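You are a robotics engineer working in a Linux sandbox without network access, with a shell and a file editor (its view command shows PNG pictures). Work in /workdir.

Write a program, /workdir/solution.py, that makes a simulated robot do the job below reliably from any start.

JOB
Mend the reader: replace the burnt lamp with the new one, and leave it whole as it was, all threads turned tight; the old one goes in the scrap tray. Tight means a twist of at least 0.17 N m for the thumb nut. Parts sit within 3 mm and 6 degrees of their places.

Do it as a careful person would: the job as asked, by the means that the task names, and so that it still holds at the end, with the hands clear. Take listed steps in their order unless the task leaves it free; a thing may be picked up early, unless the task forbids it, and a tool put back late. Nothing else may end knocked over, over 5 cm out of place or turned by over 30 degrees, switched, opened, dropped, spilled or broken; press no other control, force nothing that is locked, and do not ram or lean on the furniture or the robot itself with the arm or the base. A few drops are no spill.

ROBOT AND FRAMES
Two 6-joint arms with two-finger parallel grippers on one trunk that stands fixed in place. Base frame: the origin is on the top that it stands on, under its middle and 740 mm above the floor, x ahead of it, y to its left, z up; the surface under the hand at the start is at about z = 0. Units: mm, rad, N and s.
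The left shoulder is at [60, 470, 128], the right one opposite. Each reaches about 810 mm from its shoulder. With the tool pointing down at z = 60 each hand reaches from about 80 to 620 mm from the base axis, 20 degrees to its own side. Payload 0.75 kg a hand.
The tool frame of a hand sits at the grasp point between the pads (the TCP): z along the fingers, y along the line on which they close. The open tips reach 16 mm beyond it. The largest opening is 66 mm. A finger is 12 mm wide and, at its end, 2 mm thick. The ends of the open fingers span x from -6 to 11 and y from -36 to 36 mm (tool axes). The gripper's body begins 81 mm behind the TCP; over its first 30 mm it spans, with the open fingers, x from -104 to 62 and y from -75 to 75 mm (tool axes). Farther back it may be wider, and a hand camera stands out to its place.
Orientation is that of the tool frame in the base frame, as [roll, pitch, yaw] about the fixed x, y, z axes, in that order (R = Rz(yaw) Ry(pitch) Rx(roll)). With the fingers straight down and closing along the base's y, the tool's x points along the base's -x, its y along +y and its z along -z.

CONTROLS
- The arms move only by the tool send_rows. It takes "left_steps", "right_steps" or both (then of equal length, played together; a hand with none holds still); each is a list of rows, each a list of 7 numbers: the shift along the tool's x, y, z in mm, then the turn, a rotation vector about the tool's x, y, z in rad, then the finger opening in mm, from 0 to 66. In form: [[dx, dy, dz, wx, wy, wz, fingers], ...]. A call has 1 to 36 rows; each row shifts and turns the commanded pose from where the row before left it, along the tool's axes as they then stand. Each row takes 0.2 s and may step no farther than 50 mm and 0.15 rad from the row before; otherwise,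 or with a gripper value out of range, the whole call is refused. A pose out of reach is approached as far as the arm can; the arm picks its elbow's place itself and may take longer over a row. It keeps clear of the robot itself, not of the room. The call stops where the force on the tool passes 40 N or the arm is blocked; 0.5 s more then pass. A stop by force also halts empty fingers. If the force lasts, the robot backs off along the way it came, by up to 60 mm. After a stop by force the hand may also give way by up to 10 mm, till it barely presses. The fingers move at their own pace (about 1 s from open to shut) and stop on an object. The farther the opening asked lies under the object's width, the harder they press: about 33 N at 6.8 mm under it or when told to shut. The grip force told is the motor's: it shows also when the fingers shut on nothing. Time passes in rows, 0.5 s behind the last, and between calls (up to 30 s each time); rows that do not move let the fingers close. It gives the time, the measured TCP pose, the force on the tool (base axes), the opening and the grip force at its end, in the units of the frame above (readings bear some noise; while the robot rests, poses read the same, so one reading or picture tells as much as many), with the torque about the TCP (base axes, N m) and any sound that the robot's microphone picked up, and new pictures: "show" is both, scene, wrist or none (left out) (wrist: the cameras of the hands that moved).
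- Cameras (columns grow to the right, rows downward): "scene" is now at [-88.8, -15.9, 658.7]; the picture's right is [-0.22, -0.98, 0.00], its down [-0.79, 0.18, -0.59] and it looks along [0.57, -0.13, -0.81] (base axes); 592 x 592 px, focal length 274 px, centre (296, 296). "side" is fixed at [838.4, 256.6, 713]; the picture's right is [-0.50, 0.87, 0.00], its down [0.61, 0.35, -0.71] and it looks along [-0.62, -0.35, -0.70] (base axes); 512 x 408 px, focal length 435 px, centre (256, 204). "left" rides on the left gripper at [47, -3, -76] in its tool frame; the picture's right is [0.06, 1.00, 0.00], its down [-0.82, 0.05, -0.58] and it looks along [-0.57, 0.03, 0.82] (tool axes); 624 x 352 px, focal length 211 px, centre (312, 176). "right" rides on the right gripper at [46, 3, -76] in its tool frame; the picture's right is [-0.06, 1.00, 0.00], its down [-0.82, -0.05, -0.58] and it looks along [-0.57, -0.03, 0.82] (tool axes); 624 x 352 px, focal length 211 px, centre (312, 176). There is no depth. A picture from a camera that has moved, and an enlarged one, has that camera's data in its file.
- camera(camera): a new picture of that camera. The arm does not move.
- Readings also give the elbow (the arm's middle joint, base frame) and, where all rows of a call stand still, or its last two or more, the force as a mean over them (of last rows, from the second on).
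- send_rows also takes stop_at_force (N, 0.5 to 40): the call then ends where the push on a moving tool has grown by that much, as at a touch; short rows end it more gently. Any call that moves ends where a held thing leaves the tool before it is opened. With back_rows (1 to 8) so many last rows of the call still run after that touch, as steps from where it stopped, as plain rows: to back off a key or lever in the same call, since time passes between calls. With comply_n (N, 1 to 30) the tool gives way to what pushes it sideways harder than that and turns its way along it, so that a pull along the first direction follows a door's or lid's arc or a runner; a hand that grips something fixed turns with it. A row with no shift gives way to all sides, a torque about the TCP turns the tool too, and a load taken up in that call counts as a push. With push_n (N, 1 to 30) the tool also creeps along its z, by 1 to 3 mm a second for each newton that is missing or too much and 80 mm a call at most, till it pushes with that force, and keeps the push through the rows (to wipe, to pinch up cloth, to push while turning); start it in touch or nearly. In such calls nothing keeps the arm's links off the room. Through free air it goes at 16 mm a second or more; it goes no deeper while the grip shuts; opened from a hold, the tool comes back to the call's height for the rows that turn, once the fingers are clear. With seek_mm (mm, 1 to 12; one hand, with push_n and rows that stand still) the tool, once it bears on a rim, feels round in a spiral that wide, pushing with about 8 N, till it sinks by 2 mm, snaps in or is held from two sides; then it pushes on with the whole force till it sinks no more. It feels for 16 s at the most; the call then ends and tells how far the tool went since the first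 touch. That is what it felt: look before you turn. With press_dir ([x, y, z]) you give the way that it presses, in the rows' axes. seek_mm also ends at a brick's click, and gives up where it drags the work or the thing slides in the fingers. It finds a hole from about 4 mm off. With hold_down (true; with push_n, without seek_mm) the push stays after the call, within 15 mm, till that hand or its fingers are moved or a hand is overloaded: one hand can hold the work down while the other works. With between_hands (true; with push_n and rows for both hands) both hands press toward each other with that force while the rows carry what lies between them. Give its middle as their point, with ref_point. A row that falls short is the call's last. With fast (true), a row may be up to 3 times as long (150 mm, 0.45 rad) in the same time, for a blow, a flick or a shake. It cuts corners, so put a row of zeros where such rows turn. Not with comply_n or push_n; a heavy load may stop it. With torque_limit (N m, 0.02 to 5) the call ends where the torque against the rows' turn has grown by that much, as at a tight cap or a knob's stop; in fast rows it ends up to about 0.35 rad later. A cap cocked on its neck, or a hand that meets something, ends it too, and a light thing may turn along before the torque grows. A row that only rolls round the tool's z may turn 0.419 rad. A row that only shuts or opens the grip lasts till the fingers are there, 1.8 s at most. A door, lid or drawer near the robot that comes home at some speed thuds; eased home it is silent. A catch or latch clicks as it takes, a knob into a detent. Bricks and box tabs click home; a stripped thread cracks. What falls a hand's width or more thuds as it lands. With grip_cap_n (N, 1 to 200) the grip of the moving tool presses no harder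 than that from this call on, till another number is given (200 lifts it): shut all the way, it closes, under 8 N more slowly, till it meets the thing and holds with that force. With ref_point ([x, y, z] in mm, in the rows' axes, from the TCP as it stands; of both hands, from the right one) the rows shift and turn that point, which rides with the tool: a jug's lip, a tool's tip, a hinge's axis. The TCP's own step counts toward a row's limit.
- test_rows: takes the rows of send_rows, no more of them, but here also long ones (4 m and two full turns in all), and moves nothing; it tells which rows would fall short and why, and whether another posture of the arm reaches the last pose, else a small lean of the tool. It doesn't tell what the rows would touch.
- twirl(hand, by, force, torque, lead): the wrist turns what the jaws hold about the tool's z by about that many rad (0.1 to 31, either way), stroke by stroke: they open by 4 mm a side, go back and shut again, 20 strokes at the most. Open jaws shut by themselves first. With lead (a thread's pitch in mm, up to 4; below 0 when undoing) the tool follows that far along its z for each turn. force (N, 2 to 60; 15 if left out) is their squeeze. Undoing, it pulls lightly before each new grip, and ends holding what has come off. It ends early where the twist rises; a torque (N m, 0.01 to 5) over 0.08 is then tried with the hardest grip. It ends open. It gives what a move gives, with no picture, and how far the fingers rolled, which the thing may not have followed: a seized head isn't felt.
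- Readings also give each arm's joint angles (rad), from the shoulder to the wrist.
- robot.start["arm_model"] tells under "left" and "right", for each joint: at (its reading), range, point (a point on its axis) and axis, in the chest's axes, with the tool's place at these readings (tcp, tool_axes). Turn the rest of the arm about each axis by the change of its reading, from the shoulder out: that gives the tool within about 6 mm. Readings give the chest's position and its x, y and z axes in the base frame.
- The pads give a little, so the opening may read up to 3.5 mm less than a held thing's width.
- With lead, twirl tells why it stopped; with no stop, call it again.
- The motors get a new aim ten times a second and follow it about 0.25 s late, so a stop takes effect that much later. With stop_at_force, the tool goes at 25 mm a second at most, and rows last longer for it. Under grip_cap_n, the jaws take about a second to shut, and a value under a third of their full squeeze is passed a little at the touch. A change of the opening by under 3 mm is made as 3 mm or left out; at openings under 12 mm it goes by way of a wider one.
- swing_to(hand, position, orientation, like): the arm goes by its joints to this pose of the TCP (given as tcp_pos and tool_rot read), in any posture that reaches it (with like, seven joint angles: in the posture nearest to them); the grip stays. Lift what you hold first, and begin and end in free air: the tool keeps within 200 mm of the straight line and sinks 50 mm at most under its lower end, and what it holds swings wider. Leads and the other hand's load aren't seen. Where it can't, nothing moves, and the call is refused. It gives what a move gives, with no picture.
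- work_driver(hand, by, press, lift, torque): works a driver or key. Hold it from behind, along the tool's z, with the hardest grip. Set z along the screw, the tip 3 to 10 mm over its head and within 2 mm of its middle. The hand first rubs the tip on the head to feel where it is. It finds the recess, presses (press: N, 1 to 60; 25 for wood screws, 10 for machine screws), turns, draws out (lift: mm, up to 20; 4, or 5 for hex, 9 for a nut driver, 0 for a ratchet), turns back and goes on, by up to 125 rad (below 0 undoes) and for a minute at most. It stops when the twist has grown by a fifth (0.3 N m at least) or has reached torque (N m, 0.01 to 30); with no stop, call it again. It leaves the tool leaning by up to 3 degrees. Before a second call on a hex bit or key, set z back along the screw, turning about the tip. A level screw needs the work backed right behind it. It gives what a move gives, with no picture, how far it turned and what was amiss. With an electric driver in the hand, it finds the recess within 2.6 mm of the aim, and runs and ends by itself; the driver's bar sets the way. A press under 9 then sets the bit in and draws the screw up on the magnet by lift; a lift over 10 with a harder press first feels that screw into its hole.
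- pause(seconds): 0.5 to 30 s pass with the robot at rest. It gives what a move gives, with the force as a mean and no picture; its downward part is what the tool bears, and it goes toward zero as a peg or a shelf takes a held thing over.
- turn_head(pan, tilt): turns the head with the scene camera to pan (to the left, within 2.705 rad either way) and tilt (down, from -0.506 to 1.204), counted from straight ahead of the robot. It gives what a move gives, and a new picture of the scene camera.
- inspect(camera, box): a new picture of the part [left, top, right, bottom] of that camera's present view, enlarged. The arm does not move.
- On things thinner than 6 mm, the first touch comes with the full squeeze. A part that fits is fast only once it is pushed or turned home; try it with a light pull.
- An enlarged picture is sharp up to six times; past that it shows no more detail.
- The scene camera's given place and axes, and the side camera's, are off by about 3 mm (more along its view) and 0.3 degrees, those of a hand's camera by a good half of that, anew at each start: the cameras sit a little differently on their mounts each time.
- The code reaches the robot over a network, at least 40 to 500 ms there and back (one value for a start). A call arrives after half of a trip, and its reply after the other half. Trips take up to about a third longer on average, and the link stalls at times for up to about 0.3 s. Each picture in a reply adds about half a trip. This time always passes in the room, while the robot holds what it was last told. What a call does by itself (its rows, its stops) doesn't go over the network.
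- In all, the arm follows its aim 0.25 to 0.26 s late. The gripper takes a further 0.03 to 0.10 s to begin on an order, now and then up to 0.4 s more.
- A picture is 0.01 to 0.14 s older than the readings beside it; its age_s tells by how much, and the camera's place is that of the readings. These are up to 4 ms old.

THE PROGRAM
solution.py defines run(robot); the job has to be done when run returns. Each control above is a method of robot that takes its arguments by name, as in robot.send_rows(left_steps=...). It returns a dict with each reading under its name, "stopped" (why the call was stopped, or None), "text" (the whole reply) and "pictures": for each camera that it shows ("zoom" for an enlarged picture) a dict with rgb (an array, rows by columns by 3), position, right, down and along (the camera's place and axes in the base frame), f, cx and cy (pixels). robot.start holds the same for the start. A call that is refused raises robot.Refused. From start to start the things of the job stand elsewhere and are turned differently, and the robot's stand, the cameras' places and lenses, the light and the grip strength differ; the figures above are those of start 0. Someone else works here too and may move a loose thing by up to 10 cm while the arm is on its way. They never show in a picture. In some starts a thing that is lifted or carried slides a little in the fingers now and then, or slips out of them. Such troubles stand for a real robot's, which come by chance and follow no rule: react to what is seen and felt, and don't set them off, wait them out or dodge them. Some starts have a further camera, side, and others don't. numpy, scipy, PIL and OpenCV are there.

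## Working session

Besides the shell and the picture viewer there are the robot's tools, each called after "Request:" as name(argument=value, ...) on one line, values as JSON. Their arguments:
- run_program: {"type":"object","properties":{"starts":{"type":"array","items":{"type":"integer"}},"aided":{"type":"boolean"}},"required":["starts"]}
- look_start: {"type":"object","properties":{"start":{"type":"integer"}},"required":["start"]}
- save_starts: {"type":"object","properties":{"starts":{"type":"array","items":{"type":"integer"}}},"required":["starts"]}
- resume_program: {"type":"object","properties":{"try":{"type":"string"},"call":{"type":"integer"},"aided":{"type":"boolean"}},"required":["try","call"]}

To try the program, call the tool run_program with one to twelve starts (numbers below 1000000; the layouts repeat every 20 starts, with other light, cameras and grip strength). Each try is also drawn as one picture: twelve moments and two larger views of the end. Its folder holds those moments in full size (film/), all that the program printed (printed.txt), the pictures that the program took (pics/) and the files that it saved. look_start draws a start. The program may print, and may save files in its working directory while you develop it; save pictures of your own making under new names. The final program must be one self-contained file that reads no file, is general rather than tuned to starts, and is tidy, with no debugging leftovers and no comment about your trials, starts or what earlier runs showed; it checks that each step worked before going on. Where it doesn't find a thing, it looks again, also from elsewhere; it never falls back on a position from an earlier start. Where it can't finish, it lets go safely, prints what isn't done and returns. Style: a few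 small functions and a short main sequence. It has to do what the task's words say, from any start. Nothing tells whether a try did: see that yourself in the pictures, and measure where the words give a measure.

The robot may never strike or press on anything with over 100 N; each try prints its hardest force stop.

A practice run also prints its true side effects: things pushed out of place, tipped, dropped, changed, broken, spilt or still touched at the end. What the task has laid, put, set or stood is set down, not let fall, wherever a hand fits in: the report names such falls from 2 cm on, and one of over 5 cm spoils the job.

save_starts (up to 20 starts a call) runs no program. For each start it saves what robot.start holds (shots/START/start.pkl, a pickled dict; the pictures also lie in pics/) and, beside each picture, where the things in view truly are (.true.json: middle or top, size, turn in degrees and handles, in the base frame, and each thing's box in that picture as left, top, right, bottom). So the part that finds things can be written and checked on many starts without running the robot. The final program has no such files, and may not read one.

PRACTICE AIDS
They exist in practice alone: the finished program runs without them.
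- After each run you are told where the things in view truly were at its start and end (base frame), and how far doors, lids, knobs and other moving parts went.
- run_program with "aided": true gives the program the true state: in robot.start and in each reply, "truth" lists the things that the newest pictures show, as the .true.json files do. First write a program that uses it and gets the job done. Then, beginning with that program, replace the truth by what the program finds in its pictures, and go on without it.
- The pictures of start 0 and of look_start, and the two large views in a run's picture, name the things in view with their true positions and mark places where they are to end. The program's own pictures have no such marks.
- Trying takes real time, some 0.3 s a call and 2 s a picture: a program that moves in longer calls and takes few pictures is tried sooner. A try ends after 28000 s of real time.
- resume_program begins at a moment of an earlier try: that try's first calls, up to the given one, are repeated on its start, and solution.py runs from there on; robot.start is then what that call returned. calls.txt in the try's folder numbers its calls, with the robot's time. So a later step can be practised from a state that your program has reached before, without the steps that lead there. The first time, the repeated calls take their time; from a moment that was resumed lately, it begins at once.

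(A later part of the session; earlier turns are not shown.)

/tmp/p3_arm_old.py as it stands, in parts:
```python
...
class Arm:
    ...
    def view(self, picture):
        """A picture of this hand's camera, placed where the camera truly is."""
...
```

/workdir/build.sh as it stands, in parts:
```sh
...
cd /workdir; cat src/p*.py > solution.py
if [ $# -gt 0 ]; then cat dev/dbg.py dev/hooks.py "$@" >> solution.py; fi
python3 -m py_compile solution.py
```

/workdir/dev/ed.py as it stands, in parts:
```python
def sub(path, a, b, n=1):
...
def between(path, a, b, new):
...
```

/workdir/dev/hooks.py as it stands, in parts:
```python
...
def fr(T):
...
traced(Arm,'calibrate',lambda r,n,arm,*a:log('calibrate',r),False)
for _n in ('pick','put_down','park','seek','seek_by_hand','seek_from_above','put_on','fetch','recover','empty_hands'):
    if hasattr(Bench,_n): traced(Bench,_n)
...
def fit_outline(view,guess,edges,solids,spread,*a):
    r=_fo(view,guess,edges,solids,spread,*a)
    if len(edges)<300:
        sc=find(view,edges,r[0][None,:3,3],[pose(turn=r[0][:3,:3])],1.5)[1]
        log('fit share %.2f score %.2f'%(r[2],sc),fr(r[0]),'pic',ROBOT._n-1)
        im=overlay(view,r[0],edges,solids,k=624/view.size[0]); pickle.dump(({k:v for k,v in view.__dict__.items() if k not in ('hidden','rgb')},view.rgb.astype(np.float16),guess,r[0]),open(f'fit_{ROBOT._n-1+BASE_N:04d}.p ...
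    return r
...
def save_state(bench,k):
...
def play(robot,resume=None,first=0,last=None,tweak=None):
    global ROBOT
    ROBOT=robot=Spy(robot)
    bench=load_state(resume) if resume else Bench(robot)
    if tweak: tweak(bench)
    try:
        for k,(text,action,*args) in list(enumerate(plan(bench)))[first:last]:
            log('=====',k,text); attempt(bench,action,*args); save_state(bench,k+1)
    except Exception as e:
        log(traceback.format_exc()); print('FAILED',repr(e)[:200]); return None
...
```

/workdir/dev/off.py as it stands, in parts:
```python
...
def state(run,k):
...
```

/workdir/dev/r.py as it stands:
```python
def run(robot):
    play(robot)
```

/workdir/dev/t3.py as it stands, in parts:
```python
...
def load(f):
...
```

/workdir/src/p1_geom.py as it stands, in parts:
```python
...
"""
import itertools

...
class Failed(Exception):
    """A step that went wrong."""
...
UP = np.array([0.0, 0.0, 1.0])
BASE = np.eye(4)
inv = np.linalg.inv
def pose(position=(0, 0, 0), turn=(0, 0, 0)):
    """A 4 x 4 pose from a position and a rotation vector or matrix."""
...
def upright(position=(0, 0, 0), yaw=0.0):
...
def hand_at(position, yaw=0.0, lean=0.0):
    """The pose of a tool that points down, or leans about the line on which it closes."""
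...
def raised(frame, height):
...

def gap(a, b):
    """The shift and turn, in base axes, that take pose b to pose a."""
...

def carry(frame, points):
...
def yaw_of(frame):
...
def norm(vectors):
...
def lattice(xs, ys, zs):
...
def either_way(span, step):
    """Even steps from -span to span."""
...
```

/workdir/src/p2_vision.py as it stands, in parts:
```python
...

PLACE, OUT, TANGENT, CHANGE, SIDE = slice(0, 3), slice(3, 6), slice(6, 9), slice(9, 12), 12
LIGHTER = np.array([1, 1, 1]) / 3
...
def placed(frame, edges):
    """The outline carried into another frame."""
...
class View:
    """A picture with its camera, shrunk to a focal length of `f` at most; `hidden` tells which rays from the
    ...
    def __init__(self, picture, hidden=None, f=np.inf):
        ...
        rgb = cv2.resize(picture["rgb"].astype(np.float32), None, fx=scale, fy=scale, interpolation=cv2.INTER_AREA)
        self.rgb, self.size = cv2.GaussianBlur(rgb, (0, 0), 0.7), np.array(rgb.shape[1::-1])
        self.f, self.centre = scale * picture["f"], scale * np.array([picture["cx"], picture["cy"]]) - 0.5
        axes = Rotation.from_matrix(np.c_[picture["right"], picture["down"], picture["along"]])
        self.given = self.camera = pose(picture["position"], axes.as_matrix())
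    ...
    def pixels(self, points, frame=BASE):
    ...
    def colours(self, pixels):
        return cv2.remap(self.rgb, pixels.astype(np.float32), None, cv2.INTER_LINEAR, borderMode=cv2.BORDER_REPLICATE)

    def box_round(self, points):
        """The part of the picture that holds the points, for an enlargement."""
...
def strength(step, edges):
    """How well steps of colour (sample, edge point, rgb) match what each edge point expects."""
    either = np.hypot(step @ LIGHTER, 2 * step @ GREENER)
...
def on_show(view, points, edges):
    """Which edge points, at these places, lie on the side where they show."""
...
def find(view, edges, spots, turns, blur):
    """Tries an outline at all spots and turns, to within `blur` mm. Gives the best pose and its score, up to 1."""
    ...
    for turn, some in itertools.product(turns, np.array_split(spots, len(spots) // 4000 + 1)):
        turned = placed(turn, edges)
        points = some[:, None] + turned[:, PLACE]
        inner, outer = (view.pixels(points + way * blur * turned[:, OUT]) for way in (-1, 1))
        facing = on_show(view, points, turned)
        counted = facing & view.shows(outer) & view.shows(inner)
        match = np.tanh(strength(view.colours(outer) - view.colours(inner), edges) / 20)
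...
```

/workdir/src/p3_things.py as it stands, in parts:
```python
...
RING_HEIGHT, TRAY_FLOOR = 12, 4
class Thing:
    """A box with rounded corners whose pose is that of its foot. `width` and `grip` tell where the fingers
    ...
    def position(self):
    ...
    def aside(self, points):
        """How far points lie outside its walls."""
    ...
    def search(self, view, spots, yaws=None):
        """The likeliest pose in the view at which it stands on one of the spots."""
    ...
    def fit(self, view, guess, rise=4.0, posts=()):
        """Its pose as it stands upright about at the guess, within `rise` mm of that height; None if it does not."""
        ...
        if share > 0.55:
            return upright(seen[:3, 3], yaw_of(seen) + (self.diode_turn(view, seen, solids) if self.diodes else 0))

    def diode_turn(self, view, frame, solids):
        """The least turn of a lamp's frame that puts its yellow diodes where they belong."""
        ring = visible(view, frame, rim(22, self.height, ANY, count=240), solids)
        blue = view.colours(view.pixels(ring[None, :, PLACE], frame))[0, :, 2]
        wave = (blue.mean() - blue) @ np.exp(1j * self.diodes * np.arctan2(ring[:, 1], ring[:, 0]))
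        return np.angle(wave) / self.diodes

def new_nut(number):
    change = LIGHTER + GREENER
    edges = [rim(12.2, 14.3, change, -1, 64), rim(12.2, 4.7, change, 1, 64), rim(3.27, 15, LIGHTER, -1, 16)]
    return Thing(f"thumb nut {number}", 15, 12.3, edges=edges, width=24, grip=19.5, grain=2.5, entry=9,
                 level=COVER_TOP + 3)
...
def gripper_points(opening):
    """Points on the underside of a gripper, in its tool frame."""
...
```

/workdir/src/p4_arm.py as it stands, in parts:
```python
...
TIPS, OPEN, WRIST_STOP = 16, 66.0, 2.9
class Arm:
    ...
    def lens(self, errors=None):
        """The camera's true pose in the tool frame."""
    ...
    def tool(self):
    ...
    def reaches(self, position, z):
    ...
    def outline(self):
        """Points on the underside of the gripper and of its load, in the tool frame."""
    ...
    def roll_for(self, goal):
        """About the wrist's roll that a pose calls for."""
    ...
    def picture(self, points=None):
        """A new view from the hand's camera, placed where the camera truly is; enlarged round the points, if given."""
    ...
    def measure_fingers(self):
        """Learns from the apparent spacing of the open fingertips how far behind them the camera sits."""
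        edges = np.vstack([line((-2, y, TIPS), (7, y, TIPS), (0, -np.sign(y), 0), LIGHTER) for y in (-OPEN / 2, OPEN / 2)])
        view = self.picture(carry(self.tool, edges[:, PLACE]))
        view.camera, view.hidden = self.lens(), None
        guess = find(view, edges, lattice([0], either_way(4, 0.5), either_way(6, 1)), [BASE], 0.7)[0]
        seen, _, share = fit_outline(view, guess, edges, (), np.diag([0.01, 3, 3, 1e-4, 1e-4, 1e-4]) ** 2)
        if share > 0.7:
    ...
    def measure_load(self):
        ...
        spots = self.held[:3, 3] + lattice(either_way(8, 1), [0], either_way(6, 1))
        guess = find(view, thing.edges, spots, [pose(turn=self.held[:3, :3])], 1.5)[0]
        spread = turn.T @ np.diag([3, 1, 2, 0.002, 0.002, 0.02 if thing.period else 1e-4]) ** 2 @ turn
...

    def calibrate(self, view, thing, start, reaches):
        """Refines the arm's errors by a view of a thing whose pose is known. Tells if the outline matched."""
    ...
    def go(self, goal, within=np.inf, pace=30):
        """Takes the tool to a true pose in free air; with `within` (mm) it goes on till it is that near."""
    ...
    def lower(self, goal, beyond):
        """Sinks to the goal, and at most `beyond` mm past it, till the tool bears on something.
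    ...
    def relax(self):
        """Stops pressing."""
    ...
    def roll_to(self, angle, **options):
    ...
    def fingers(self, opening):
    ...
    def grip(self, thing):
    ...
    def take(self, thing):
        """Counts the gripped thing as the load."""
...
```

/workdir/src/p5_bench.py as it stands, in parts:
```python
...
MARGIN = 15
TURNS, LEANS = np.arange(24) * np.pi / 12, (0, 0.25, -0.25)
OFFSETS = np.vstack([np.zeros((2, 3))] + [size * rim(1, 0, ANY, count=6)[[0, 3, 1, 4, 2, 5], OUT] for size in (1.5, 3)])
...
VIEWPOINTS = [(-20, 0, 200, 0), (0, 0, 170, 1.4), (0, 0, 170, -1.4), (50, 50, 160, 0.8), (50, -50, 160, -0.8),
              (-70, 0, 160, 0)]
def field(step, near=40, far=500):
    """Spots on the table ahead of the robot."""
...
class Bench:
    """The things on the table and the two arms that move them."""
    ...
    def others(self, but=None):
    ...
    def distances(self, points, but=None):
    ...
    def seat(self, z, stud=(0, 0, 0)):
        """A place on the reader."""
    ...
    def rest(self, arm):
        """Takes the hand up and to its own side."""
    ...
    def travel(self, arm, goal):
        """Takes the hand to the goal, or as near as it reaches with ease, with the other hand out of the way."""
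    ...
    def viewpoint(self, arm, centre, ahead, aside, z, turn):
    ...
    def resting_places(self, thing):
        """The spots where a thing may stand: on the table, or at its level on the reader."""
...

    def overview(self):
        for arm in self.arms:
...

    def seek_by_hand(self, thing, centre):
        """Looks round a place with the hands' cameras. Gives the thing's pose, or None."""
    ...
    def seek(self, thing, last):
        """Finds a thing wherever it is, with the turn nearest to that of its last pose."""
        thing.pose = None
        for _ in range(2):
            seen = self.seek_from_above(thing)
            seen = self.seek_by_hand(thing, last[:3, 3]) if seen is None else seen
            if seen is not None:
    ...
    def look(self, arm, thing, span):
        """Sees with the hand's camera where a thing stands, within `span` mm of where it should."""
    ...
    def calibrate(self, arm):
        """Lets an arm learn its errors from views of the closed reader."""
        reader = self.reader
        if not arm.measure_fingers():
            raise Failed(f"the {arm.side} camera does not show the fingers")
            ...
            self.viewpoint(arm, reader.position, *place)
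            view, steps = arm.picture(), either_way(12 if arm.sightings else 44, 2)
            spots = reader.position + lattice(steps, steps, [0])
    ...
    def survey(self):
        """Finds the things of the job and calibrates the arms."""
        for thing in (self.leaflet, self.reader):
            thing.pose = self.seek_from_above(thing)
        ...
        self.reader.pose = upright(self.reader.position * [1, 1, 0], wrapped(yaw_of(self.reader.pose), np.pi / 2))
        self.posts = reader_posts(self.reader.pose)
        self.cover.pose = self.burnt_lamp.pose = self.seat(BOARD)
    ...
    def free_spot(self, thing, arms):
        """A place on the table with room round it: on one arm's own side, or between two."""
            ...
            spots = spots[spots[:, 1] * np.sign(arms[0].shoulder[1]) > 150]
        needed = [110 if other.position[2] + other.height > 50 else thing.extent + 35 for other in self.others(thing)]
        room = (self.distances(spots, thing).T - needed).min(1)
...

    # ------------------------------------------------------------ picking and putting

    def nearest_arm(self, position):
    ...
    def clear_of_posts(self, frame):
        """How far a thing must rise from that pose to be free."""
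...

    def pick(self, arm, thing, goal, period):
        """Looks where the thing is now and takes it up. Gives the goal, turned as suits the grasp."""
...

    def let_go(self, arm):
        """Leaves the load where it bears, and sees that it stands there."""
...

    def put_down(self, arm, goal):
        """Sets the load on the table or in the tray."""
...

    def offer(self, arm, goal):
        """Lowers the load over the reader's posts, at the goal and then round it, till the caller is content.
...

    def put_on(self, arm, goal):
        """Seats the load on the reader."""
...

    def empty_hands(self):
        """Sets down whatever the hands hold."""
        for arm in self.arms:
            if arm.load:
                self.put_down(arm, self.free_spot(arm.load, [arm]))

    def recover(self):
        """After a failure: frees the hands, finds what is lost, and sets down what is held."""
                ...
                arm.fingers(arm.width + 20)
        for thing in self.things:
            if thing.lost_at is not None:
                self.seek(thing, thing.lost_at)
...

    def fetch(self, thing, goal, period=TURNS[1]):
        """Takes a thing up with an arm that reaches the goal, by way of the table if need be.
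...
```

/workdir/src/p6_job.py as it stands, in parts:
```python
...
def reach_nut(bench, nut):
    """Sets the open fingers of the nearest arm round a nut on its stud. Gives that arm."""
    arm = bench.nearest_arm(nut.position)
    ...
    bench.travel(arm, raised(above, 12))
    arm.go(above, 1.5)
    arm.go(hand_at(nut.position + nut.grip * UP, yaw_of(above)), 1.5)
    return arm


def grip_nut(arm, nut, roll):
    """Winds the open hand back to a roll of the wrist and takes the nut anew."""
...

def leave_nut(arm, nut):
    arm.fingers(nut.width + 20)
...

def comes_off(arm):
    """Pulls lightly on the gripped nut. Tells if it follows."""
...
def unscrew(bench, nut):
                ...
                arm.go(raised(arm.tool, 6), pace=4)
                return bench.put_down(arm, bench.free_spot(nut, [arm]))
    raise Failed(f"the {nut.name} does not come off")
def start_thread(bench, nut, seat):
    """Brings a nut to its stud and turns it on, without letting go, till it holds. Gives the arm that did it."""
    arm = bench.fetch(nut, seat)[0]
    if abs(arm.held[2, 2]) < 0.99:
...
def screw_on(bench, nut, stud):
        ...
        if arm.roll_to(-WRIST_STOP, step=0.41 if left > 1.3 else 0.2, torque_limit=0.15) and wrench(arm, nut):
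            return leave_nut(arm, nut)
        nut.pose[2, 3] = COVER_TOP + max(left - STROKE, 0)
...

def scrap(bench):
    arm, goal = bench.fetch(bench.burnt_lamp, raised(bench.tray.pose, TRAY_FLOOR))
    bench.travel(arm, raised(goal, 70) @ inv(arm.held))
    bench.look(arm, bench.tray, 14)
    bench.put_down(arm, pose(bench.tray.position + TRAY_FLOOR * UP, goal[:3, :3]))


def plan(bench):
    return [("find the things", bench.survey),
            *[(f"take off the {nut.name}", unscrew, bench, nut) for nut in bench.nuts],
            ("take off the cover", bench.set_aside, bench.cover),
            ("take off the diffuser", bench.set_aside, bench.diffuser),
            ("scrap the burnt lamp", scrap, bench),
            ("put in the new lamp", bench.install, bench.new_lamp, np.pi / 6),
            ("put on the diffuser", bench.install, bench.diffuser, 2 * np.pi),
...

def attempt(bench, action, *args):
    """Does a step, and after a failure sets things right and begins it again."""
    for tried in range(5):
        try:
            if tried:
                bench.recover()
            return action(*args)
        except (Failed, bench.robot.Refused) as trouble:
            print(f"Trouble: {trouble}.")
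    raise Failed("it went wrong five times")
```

View /tmp/a.png

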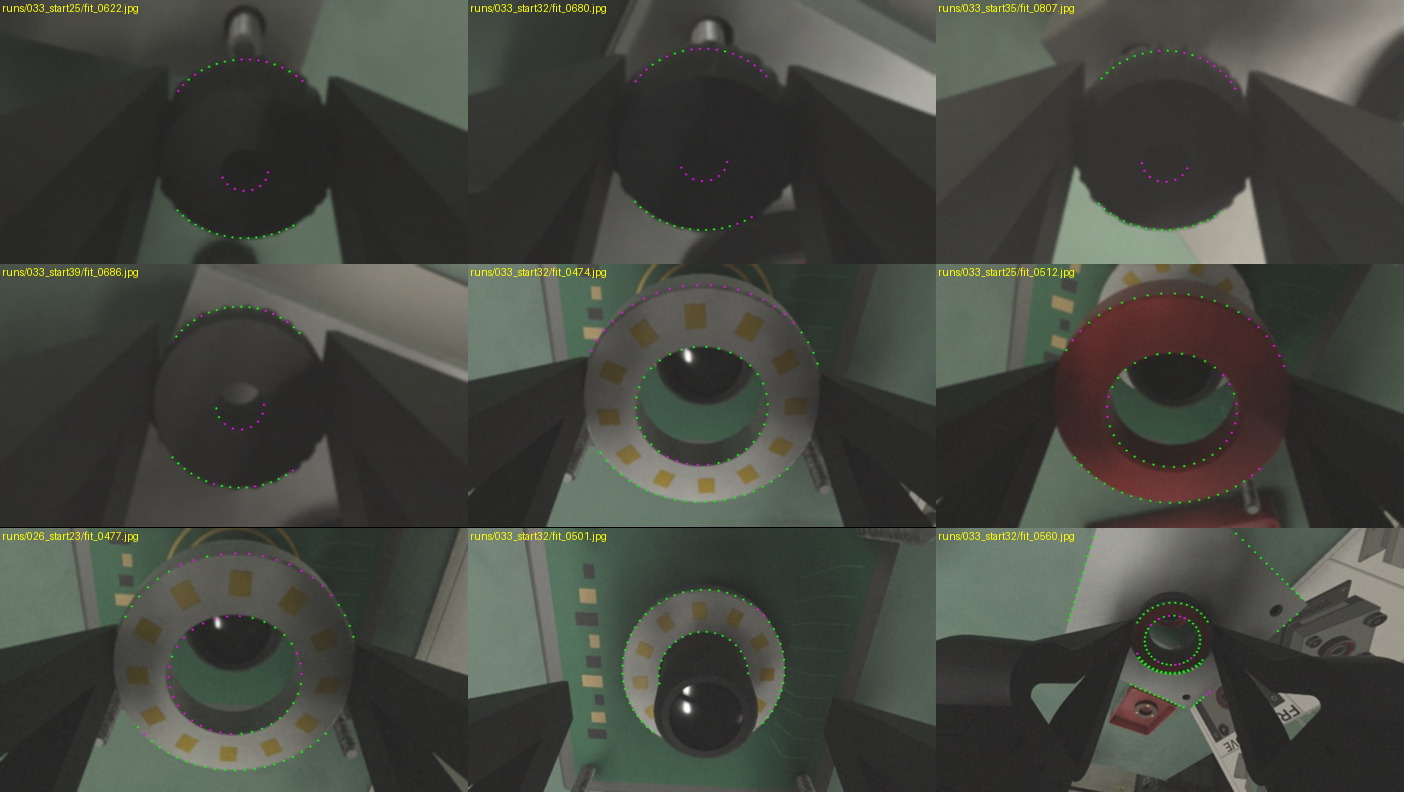

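```bash
cd /workdir && cp -r src src_033 && cat > /tmp/e.py <<'EOF'
from ed import sub, between
# ---- geometry
sub('src/p1_geom.py','''def gap(a, b):''','''def turned(frame, period=np.pi / 12):
    """The pose turned by all multiples of the period."""
    return [frame @ upright(yaw=yaw) for yaw in np.arange(0, 2 * np.pi - 1e-6, period)]


def gap(a, b):''')
# ---- vision
between('src/p2_vision.py','PLACE, OUT, TANGENT, CHANGE, SIDE =','\n\ndef rim','''PLACE, OUT, TANGENT, CHANGE, SIDE = slice(0, 3), slice(3, 6), slice(6, 9), slice(9, 13), 13
# Changes of colour, as weights on red, green, blue and the distance from grey.
LIGHTER, REDDER, GREENER, GAUDIER, ANY = np.array([[1 / 3, 1 / 3, 1 / 3, 0], [1, -1, 0, 0], [-1, 1.5, -0.5, 0],
                                                   [0, 0, 0, 1], [0, 0, 0, 0]])
''')
sub('src/p2_vision.py','''        self.rgb, self.size = cv2.GaussianBlur(rgb, (0, 0), 0.7), np.array(rgb.shape[1::-1])
''','''        rgb, self.size = cv2.GaussianBlur(rgb, (0, 0), 0.7), np.array(rgb.shape[1::-1])
        self.image = np.dstack([rgb, abs(rgb @ GREENER[:3])]).astype(np.float32)
''')
sub('src/p2_vision.py','cv2.remap(self.rgb,','cv2.remap(self.image,')
sub('src/p2_vision.py','(sample, edge point, rgb)','(sample, edge point, channel)')
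sub('src/p2_vision.py','''        turned = placed(turn, edges)
        points = some[:, None] + turned[:, PLACE]
        inner, outer = (view.pixels(points + way * blur * turned[:, OUT]) for way in (-1, 1))
        facing = on_show(view, points, turned)
''','''        outline = placed(turn, edges)
        points = some[:, None] + outline[:, PLACE]
        inner, outer = (view.pixels(points + way * blur * outline[:, OUT]) for way in (-1, 1))
        facing = on_show(view, points, outline)
''')
sub('dev/dbg.py','view.rgb','view.image[...,:3].copy()')
sub('dev/hooks.py',"not in ('hidden','rgb')},view.rgb.astype","not in ('hidden','image')},view.image.astype")
# ---- things
sub('src/p3_things.py','change = LIGHTER + GREENER','change = LIGHTER + GAUDIER')
sub('src/p3_things.py','width=24, grip=19.5','width=24, grip=21')
sub('src/p3_things.py','''            return upright(seen[:3, 3], yaw_of(seen) + (self.diode_turn(view, seen, solids) if self.diodes else 0))

    def diode_turn(self, view, frame, solids):
        """The least turn of a lamp's frame that puts its yellow diodes where they belong."""
''','''            return upright(seen[:3, 3], yaw_of(self.by_diodes(view, seen, solids)))

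    def by_diodes(self, view, frame, solids=()):
        """Its frame, turned by the least angle that puts its yellow diodes, if any, where they belong."""
        if not self.diodes:
            return frame
''')
sub('src/p3_things.py','return np.angle(wave) / self.diodes','return frame @ upright(yaw=np.angle(wave) / self.diodes)')
# ---- arm
between('src/p4_arm.py','        view = self.picture(carry(self.tool, edges[:, PLACE]))','        seen, _, share = fit_outline(view, guess, edges, ()','''        view = self.picture(carry(self.tool, lattice((-8, 13), (-40, 40), [TIPS])))
        view.camera, view.hidden = self.lens(), None
        guess = find(view, edges, lattice(either_way(6, 1), either_way(6, 0.5), either_way(8, 1)), [BASE], 0.7)[0]
''')
between('src/p4_arm.py','        guess = find(view, thing.edges, spots, [pose(turn=self.held','    def calibrate','''        turns = [pose(turn=self.held[:3, :3]) @ upright(yaw=yaw) for yaw in either_way(0.2 * bool(thing.period), 0.025)]
        guess = find(view, thing.edges, spots, turns, 1.5)[0]
        spread = turn.T @ np.diag([3, 1, 2, 0.002, 0.002, 0.02 if thing.period else 1e-4]) ** 2 @ turn
        seen, _, share = fit_outline(view, guess, thing.edges, thing.solids, spread)
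        if share > 0.45:
            self.held = thing.by_diodes(view, seen)
        return share

''')
# ---- bench
sub('src/p5_bench.py','TURNS, LEANS = np.arange(24) * np.pi / 12, (0, 0.25, -0.25)','LEANS = (0, 0.12, -0.12, 0.25, -0.25)')
between('src/p5_bench.py','    def overview(self):','    def seek_by_hand','''    def overview(self, tilt=1.05):
        for arm in self.arms:
            self.rest(arm)
        return View(self.robot.turn_head(pan=0, tilt=tilt)["pictures"]["scene"])

    def enlarged(self, whole, points):
        return View(self.robot.inspect(camera="scene", box=whole.box_round(points))["pictures"]["zoom"])

    def seek_leaflet(self):
        """Finds the leaflet, which stands behind the work and must not be touched."""
        leaflet = self.leaflet
        for tilt in (1.05, 0.8, 0.6):
            if leaflet.pose is None:
                whole = self.overview(tilt)
                guess = leaflet.search(whole, field(leaflet.grain, 300, 800), either_way(0.8, 0.04))
                leaflet.pose = leaflet.fit(whole, guess, 1)

    def seek_from_above(self, thing, tilt):
        """Looks for a thing with the head's camera. Gives its pose, or None."""
        whole, spots = self.overview(tilt), self.resting_places(thing)
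        guess = thing.search(self.enlarged(whole, spots), spots)
        return thing.fit(self.enlarged(whole, carry(guess, lattice((-90, 90), (-90, 90), (0, thing.height)))), guess, 1)

''')
sub('src/p5_bench.py','''        for _ in range(2):
            seen = self.seek_from_above(thing)
''','''        for tilt in (1.05, 1.2):
            seen = self.seek_from_above(thing, tilt)
''')
between('src/p5_bench.py','        reader = self.reader\n        if not arm.measure_fingers','            view, steps','''        reader, measured = self.reader, arm.measure_fingers()
        for place in VIEWPOINTS:
            self.viewpoint(arm, reader.position, *place)
            measured = measured or arm.measure_fingers()
''')
between('src/p5_bench.py','        for thing in (self.leaflet, self.reader):','        self.posts = reader_posts','''        self.seek_leaflet()
        self.seek(self.reader, pose(field(10).mean(0)))
        self.reader.pose[2, 3] = 0
''')
between('src/p5_bench.py','        needed = [110','    # ------------------------------------------------------------ picking','''        room = np.min([other.aside(spots) - (110 if other.position[2] + other.height > 50 else thing.extent + 35)
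                       for other in self.others(thing)], axis=0)
        return pose(spots[np.argmax(np.minimum(room, 0) - 0.02 * norm(spots - self.reader.position))])

    def awkwardness(self, arm, thing, tool):
        """How cramped a hand is that holds a thing with this pose of the tool."""
        gaps = self.distances(carry(tool, gripper_points(min(thing.width + 16, OPEN))), thing).min(1)
        roll, overreach = abs(arm.roll_for(tool)), norm(arm.overreach(raised(tool, 20)))
        return (np.maximum(MARGIN - gaps, 0) ** 2).sum() + 2 * roll ** 2 + 1000 * (roll > 2.6) + 4 * overreach ** 2

    def choose_grasp(self, arm, thing, goals):
        """The tool's easiest pose for taking a thing up, and for leaving it at one of the goals."""
        def effort(grasp):
            leave = min((self.awkwardness(arm, thing, goal @ grasp) for goal in goals), default=0)
            return self.awkwardness(arm, thing, thing.pose @ grasp) + leave + 200 * abs(grasp[2, 0])

        grasps = [turn @ hand_at((thing.grip - 11) * UP, lean=lean) @ pose(-11 * UP) for lean in LEANS for turn in turned(BASE)]
        return thing.pose @ min(grasps, key=effort)

    def choose_goal(self, arm, goals):
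        """The goal at which the load is easiest to leave."""
        return min(goals, key=lambda goal: self.awkwardness(arm, arm.load, goal @ inv(arm.held)))

''')
between('src/p5_bench.py','    def pick(self','    def let_go','''    def pick(self, arm, thing, goals=()):
        """Looks where the thing is now and takes it up, with a grasp that suits one of the goals."""
        arm.fingers(thing.width + 18)
        self.travel(arm, raised(self.choose_grasp(arm, thing, goals), 60))
        self.look(arm, thing, 25)
        grasp = inv(thing.pose) @ self.choose_grasp(arm, thing, goals)
        self.travel(arm, raised(thing.pose @ grasp, 60))
        arm.go(raised(thing.pose @ grasp, thing.height + TIPS - thing.grip + 8), 1.5)
        self.look(arm, thing, 6)
        arm.go(thing.pose @ grasp, 1)
        arm.grip(thing)
        rise = self.clear_of_posts(thing.pose)
        arm.take(thing)
        arm.go(raised(arm.tool, rise), pace=5)

''')
between('src/p5_bench.py','    def put_down(self','    def offer','''    def put_down(self, arm, spot=None):
        """Sets the load down at the spot, or on a free part of the table."""
        goal = self.choose_goal(arm, turned(self.free_spot(arm.load, [arm]) if spot is None else spot))
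        self.travel(arm, raised(goal, 45) @ inv(arm.held))
        arm.go(raised(goal, 14) @ inv(arm.held), 3, pace=10)
        if arm.lower(goal @ inv(arm.held), 12) > 12:
            self.things.append(Thing("obstacle", 15, 15, at=goal))
            raise Failed(f"something is in the way of the {arm.load.name}")
        self.let_go(arm)

''')
between('src/p5_bench.py','    def put_on(self','    def recover','''    def empty_hands(self):
        """Sets down whatever the hands hold."""
        for arm in self.arms:
            if arm.load:
                self.put_down(arm)

''')
between('src/p5_bench.py','    def fetch(self',None,'''    def fetch(self, thing, place, goals=()):
        """Takes a thing up with an arm that reaches the place, by way of the table if need be. Gives that arm."""
        arm, taker = self.nearest_arm(thing.position), self.nearest_arm(place[:3, 3])
        if taker is not arm:
            if taker.reaches(thing.position, 100 + thing.position[2] / 2):
                arm = taker
            elif not arm.reaches(place[:3, 3], 100 + place[2, 3] / 2):
                self.pick(arm, thing)
                self.put_down(arm, self.free_spot(thing, self.arms))
                arm = taker
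        self.pick(arm, thing, goals)
        return arm

    def set_aside(self, thing):
        self.put_down(self.fetch(thing, thing.pose))

    def install(self, thing, period):
        """Puts a thing in its place on the reader, turned by any multiple of the period."""
        goals = turned(self.seat(thing.level), period)
        arm = self.fetch(thing, goals[0], goals)
        goal = self.choose_goal(arm, goals)
        for height in self.offer(arm, goal):
            if height < 2.5:
                break
        self.let_go(arm)
        shift, turn = norm(gap(thing.pose, goal).reshape(2, 3))
        if shift > 3 or turn > 0.07:
            raise Failed(f"the {thing.name} does not sit in its place")
''')
# ---- job
between('src/p6_job.py','def grip_nut','def comes_off','''def free_nut(arm, nut, rise):
    """Opens the fingers and raises them from where they take the nut."""
    arm.relax()
    arm.fingers(nut.width + 20)
    arm.go(hand_at(nut.position + (nut.grip + rise) * UP, yaw_of(arm.tool)), pace=10)


def grip_nut(arm, nut, roll):
    """Winds the open hand back to a roll of the wrist and takes the nut anew."""
    free_nut(arm, nut, 3)
    arm.roll_to(roll)
    arm.go(hand_at(nut.position + nut.grip * UP, yaw_of(arm.tool)), 1.3)
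    arm.grip(nut)


''')
sub('src/p6_job.py','''    arm.go(above, 1.5)
    arm.go(hand_at(nut.position + nut.grip * UP, yaw_of(above)), 1.5)
''','''    arm.go(above, 1.5)
''')
sub('src/p6_job.py','Sets the open fingers of the nearest arm round a nut on its stud.','Brings the open fingers of the nearest arm over a nut on its stud.')
sub('src/p6_job.py','return bench.put_down(arm, bench.free_spot(nut, [arm]))','return bench.put_down(arm)')
sub('src/p6_job.py','bench.fetch(nut, seat)[0]','bench.fetch(nut, seat)',0)
sub('src/p6_job.py','return leave_nut(arm, nut)','return free_nut(arm, nut, 20)')
sub('src/p6_job.py','    leave_nut(arm, nut)','    free_nut(arm, nut, 20)')
between('src/p6_job.py','def scrap(bench):','def plan','''def scrap(bench):
    lamp, tray = bench.burnt_lamp, bench.tray
    goals = turned(raised(tray.pose, TRAY_FLOOR), np.pi / 6)
    arm = bench.fetch(lamp, tray.pose, goals)
    bench.travel(arm, raised(bench.choose_goal(arm, goals), 70) @ inv(arm.held))
    bench.look(arm, tray, 14)
    bench.put_down(arm, pose(tray.position + TRAY_FLOOR * UP))
    bench.travel(arm, raised(arm.tool, 30))
    bench.look(arm, tray, 14)
    if tray.aside(lamp.position) > -lamp.radius:
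        raise Failed("the burnt lamp is not in the tray")


''')
between('src/p6_job.py','def attempt(',None,'''def attempt(bench, action, *args):
    """Does a step, and after a failure sets things right and begins it again. Tells if it worked."""
    for tried in range(5):
        try:
            if tried:
                bench.recover()
            action(*args)
            return True
        except (Failed, bench.robot.Refused) as trouble:
            print(f"Trouble: {trouble}.")
    return False


def give_up(bench):
    """Sets down what is held and takes the hands away, as far as that can be done."""
    for action in (bench.free_fingers, bench.empty_hands, bench.overview):
        with contextlib.suppress(Failed, bench.robot.Refused):
            action()


def run(robot):
    bench = Bench(robot)
    steps = plan(bench)
    for number, (_, *step) in enumerate(steps):
        if not attempt(bench, *step):
            give_up(bench)
            print("Not done: " + ", ".join(name for name, *_ in steps[number:]) + ".")
            return
    print("The reader is mended.")
''')
sub('src/p1_geom.py','import itertools','import contextlib\nimport itertools')
between('src/p5_bench.py','    def recover(self):','        for thing in self.things:\n            if thing.lost_at','''    def free_fingers(self):
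        """Opens the hands that carry nothing."""
        for arm in self.arms:
            if not arm.load:
                arm.relax()
                arm.fingers(arm.width + 20)

    def recover(self):
        """After a failure: frees the hands, finds what is lost, and sets down what is held."""
        self.free_fingers()
''')
sub('dev/hooks.py',"attempt(bench,action,*args); save_state(bench,k+1)","ok=attempt(bench,action,*args)\n            if not ok: give_up(bench); raise Failed('gave up: '+text)\n            save_state(bench,k+1)")
sub('dev/hooks.py',"'put_on','fetch'","'install','fetch'")
EOF
PYTHONPATH=dev:$PYTHONPATH python3 /tmp/e.py && ./build.sh dev/r.py && cat > /tmp/t.py <<'EOF'
from off import *
import time
b=state('runs/033_start22',8)
th=b.new_lamp
for yaw in (0,3,6,9,12):
    th.pose=th.pose@upright(yaw=np.radians(3))
    goals=turned(b.seat(58),np.pi/6)
    for arm in b.arms:
        t=time.time(); g=b.choose_grasp(arm,th,goals)
        gaps=b.distances(carry(g,gripper_points(66)),th).min(1)
        print(arm.side,fr(g),round(b.awkwardness(arm,th,g)),{o.name:round(x) for o,x in zip(b.others(th),gaps) if x<15},'%.1f s'%(time.time()-t))
EOF
PYTHONPATH=dev:$PYTHONPATH python3 /tmp/t.py
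```

```text
left [372.2  10.1  19. ] yaw -3.8 tilt [ 6.8 -0.5] 39 {'reader': 9, 'stud': 13} 1.2 s
right [370.9  10.2  19.1] yaw -3.8 tilt [-0.  0.] 158 {'reader': 5, 'lens': 12, 'stud': 10} 1.3 s
left [372.2  10.1  19. ] yaw -0.8 tilt [ 6.9 -0.1] 8 {'reader': 13, 'stud': 14} 1.3 s
right [370.9  10.2  19.1] yaw -0.8 tilt [-0.  0.] 111 {'reader': 6, 'lens': 11, 'stud': 12} 1.4 s
left [372.2  10.2  19. ] yaw 2.2 tilt [6.9 0.3] 8 {'reader': 13} 1.4 s
right [370.9  10.2  19.1] yaw 2.2 tilt [-0. -0.] 120 {'reader': 6, 'lens': 10, 'stud': 12} 1.4 s
left [372.2  10.3  19. ] yaw 5.2 tilt [6.8 0.6] 19 {'reader': 11} 1.4 s
right [370.9  10.2  19.1] yaw 5.2 tilt [-0. -0.] 147 {'reader': 5, 'lens': 10, 'stud': 10} 1.4 s
left [372.2  10.3  19. ] yaw 8.2 tilt [6.8 1. ] 48 {'reader': 8} 1.5 s
right [370.9  10.2  19.1] yaw 8.2 tilt [-0. -0.] 187 {'reader': 4, 'lens': 11, 'stud': 8} 1.5 s
```

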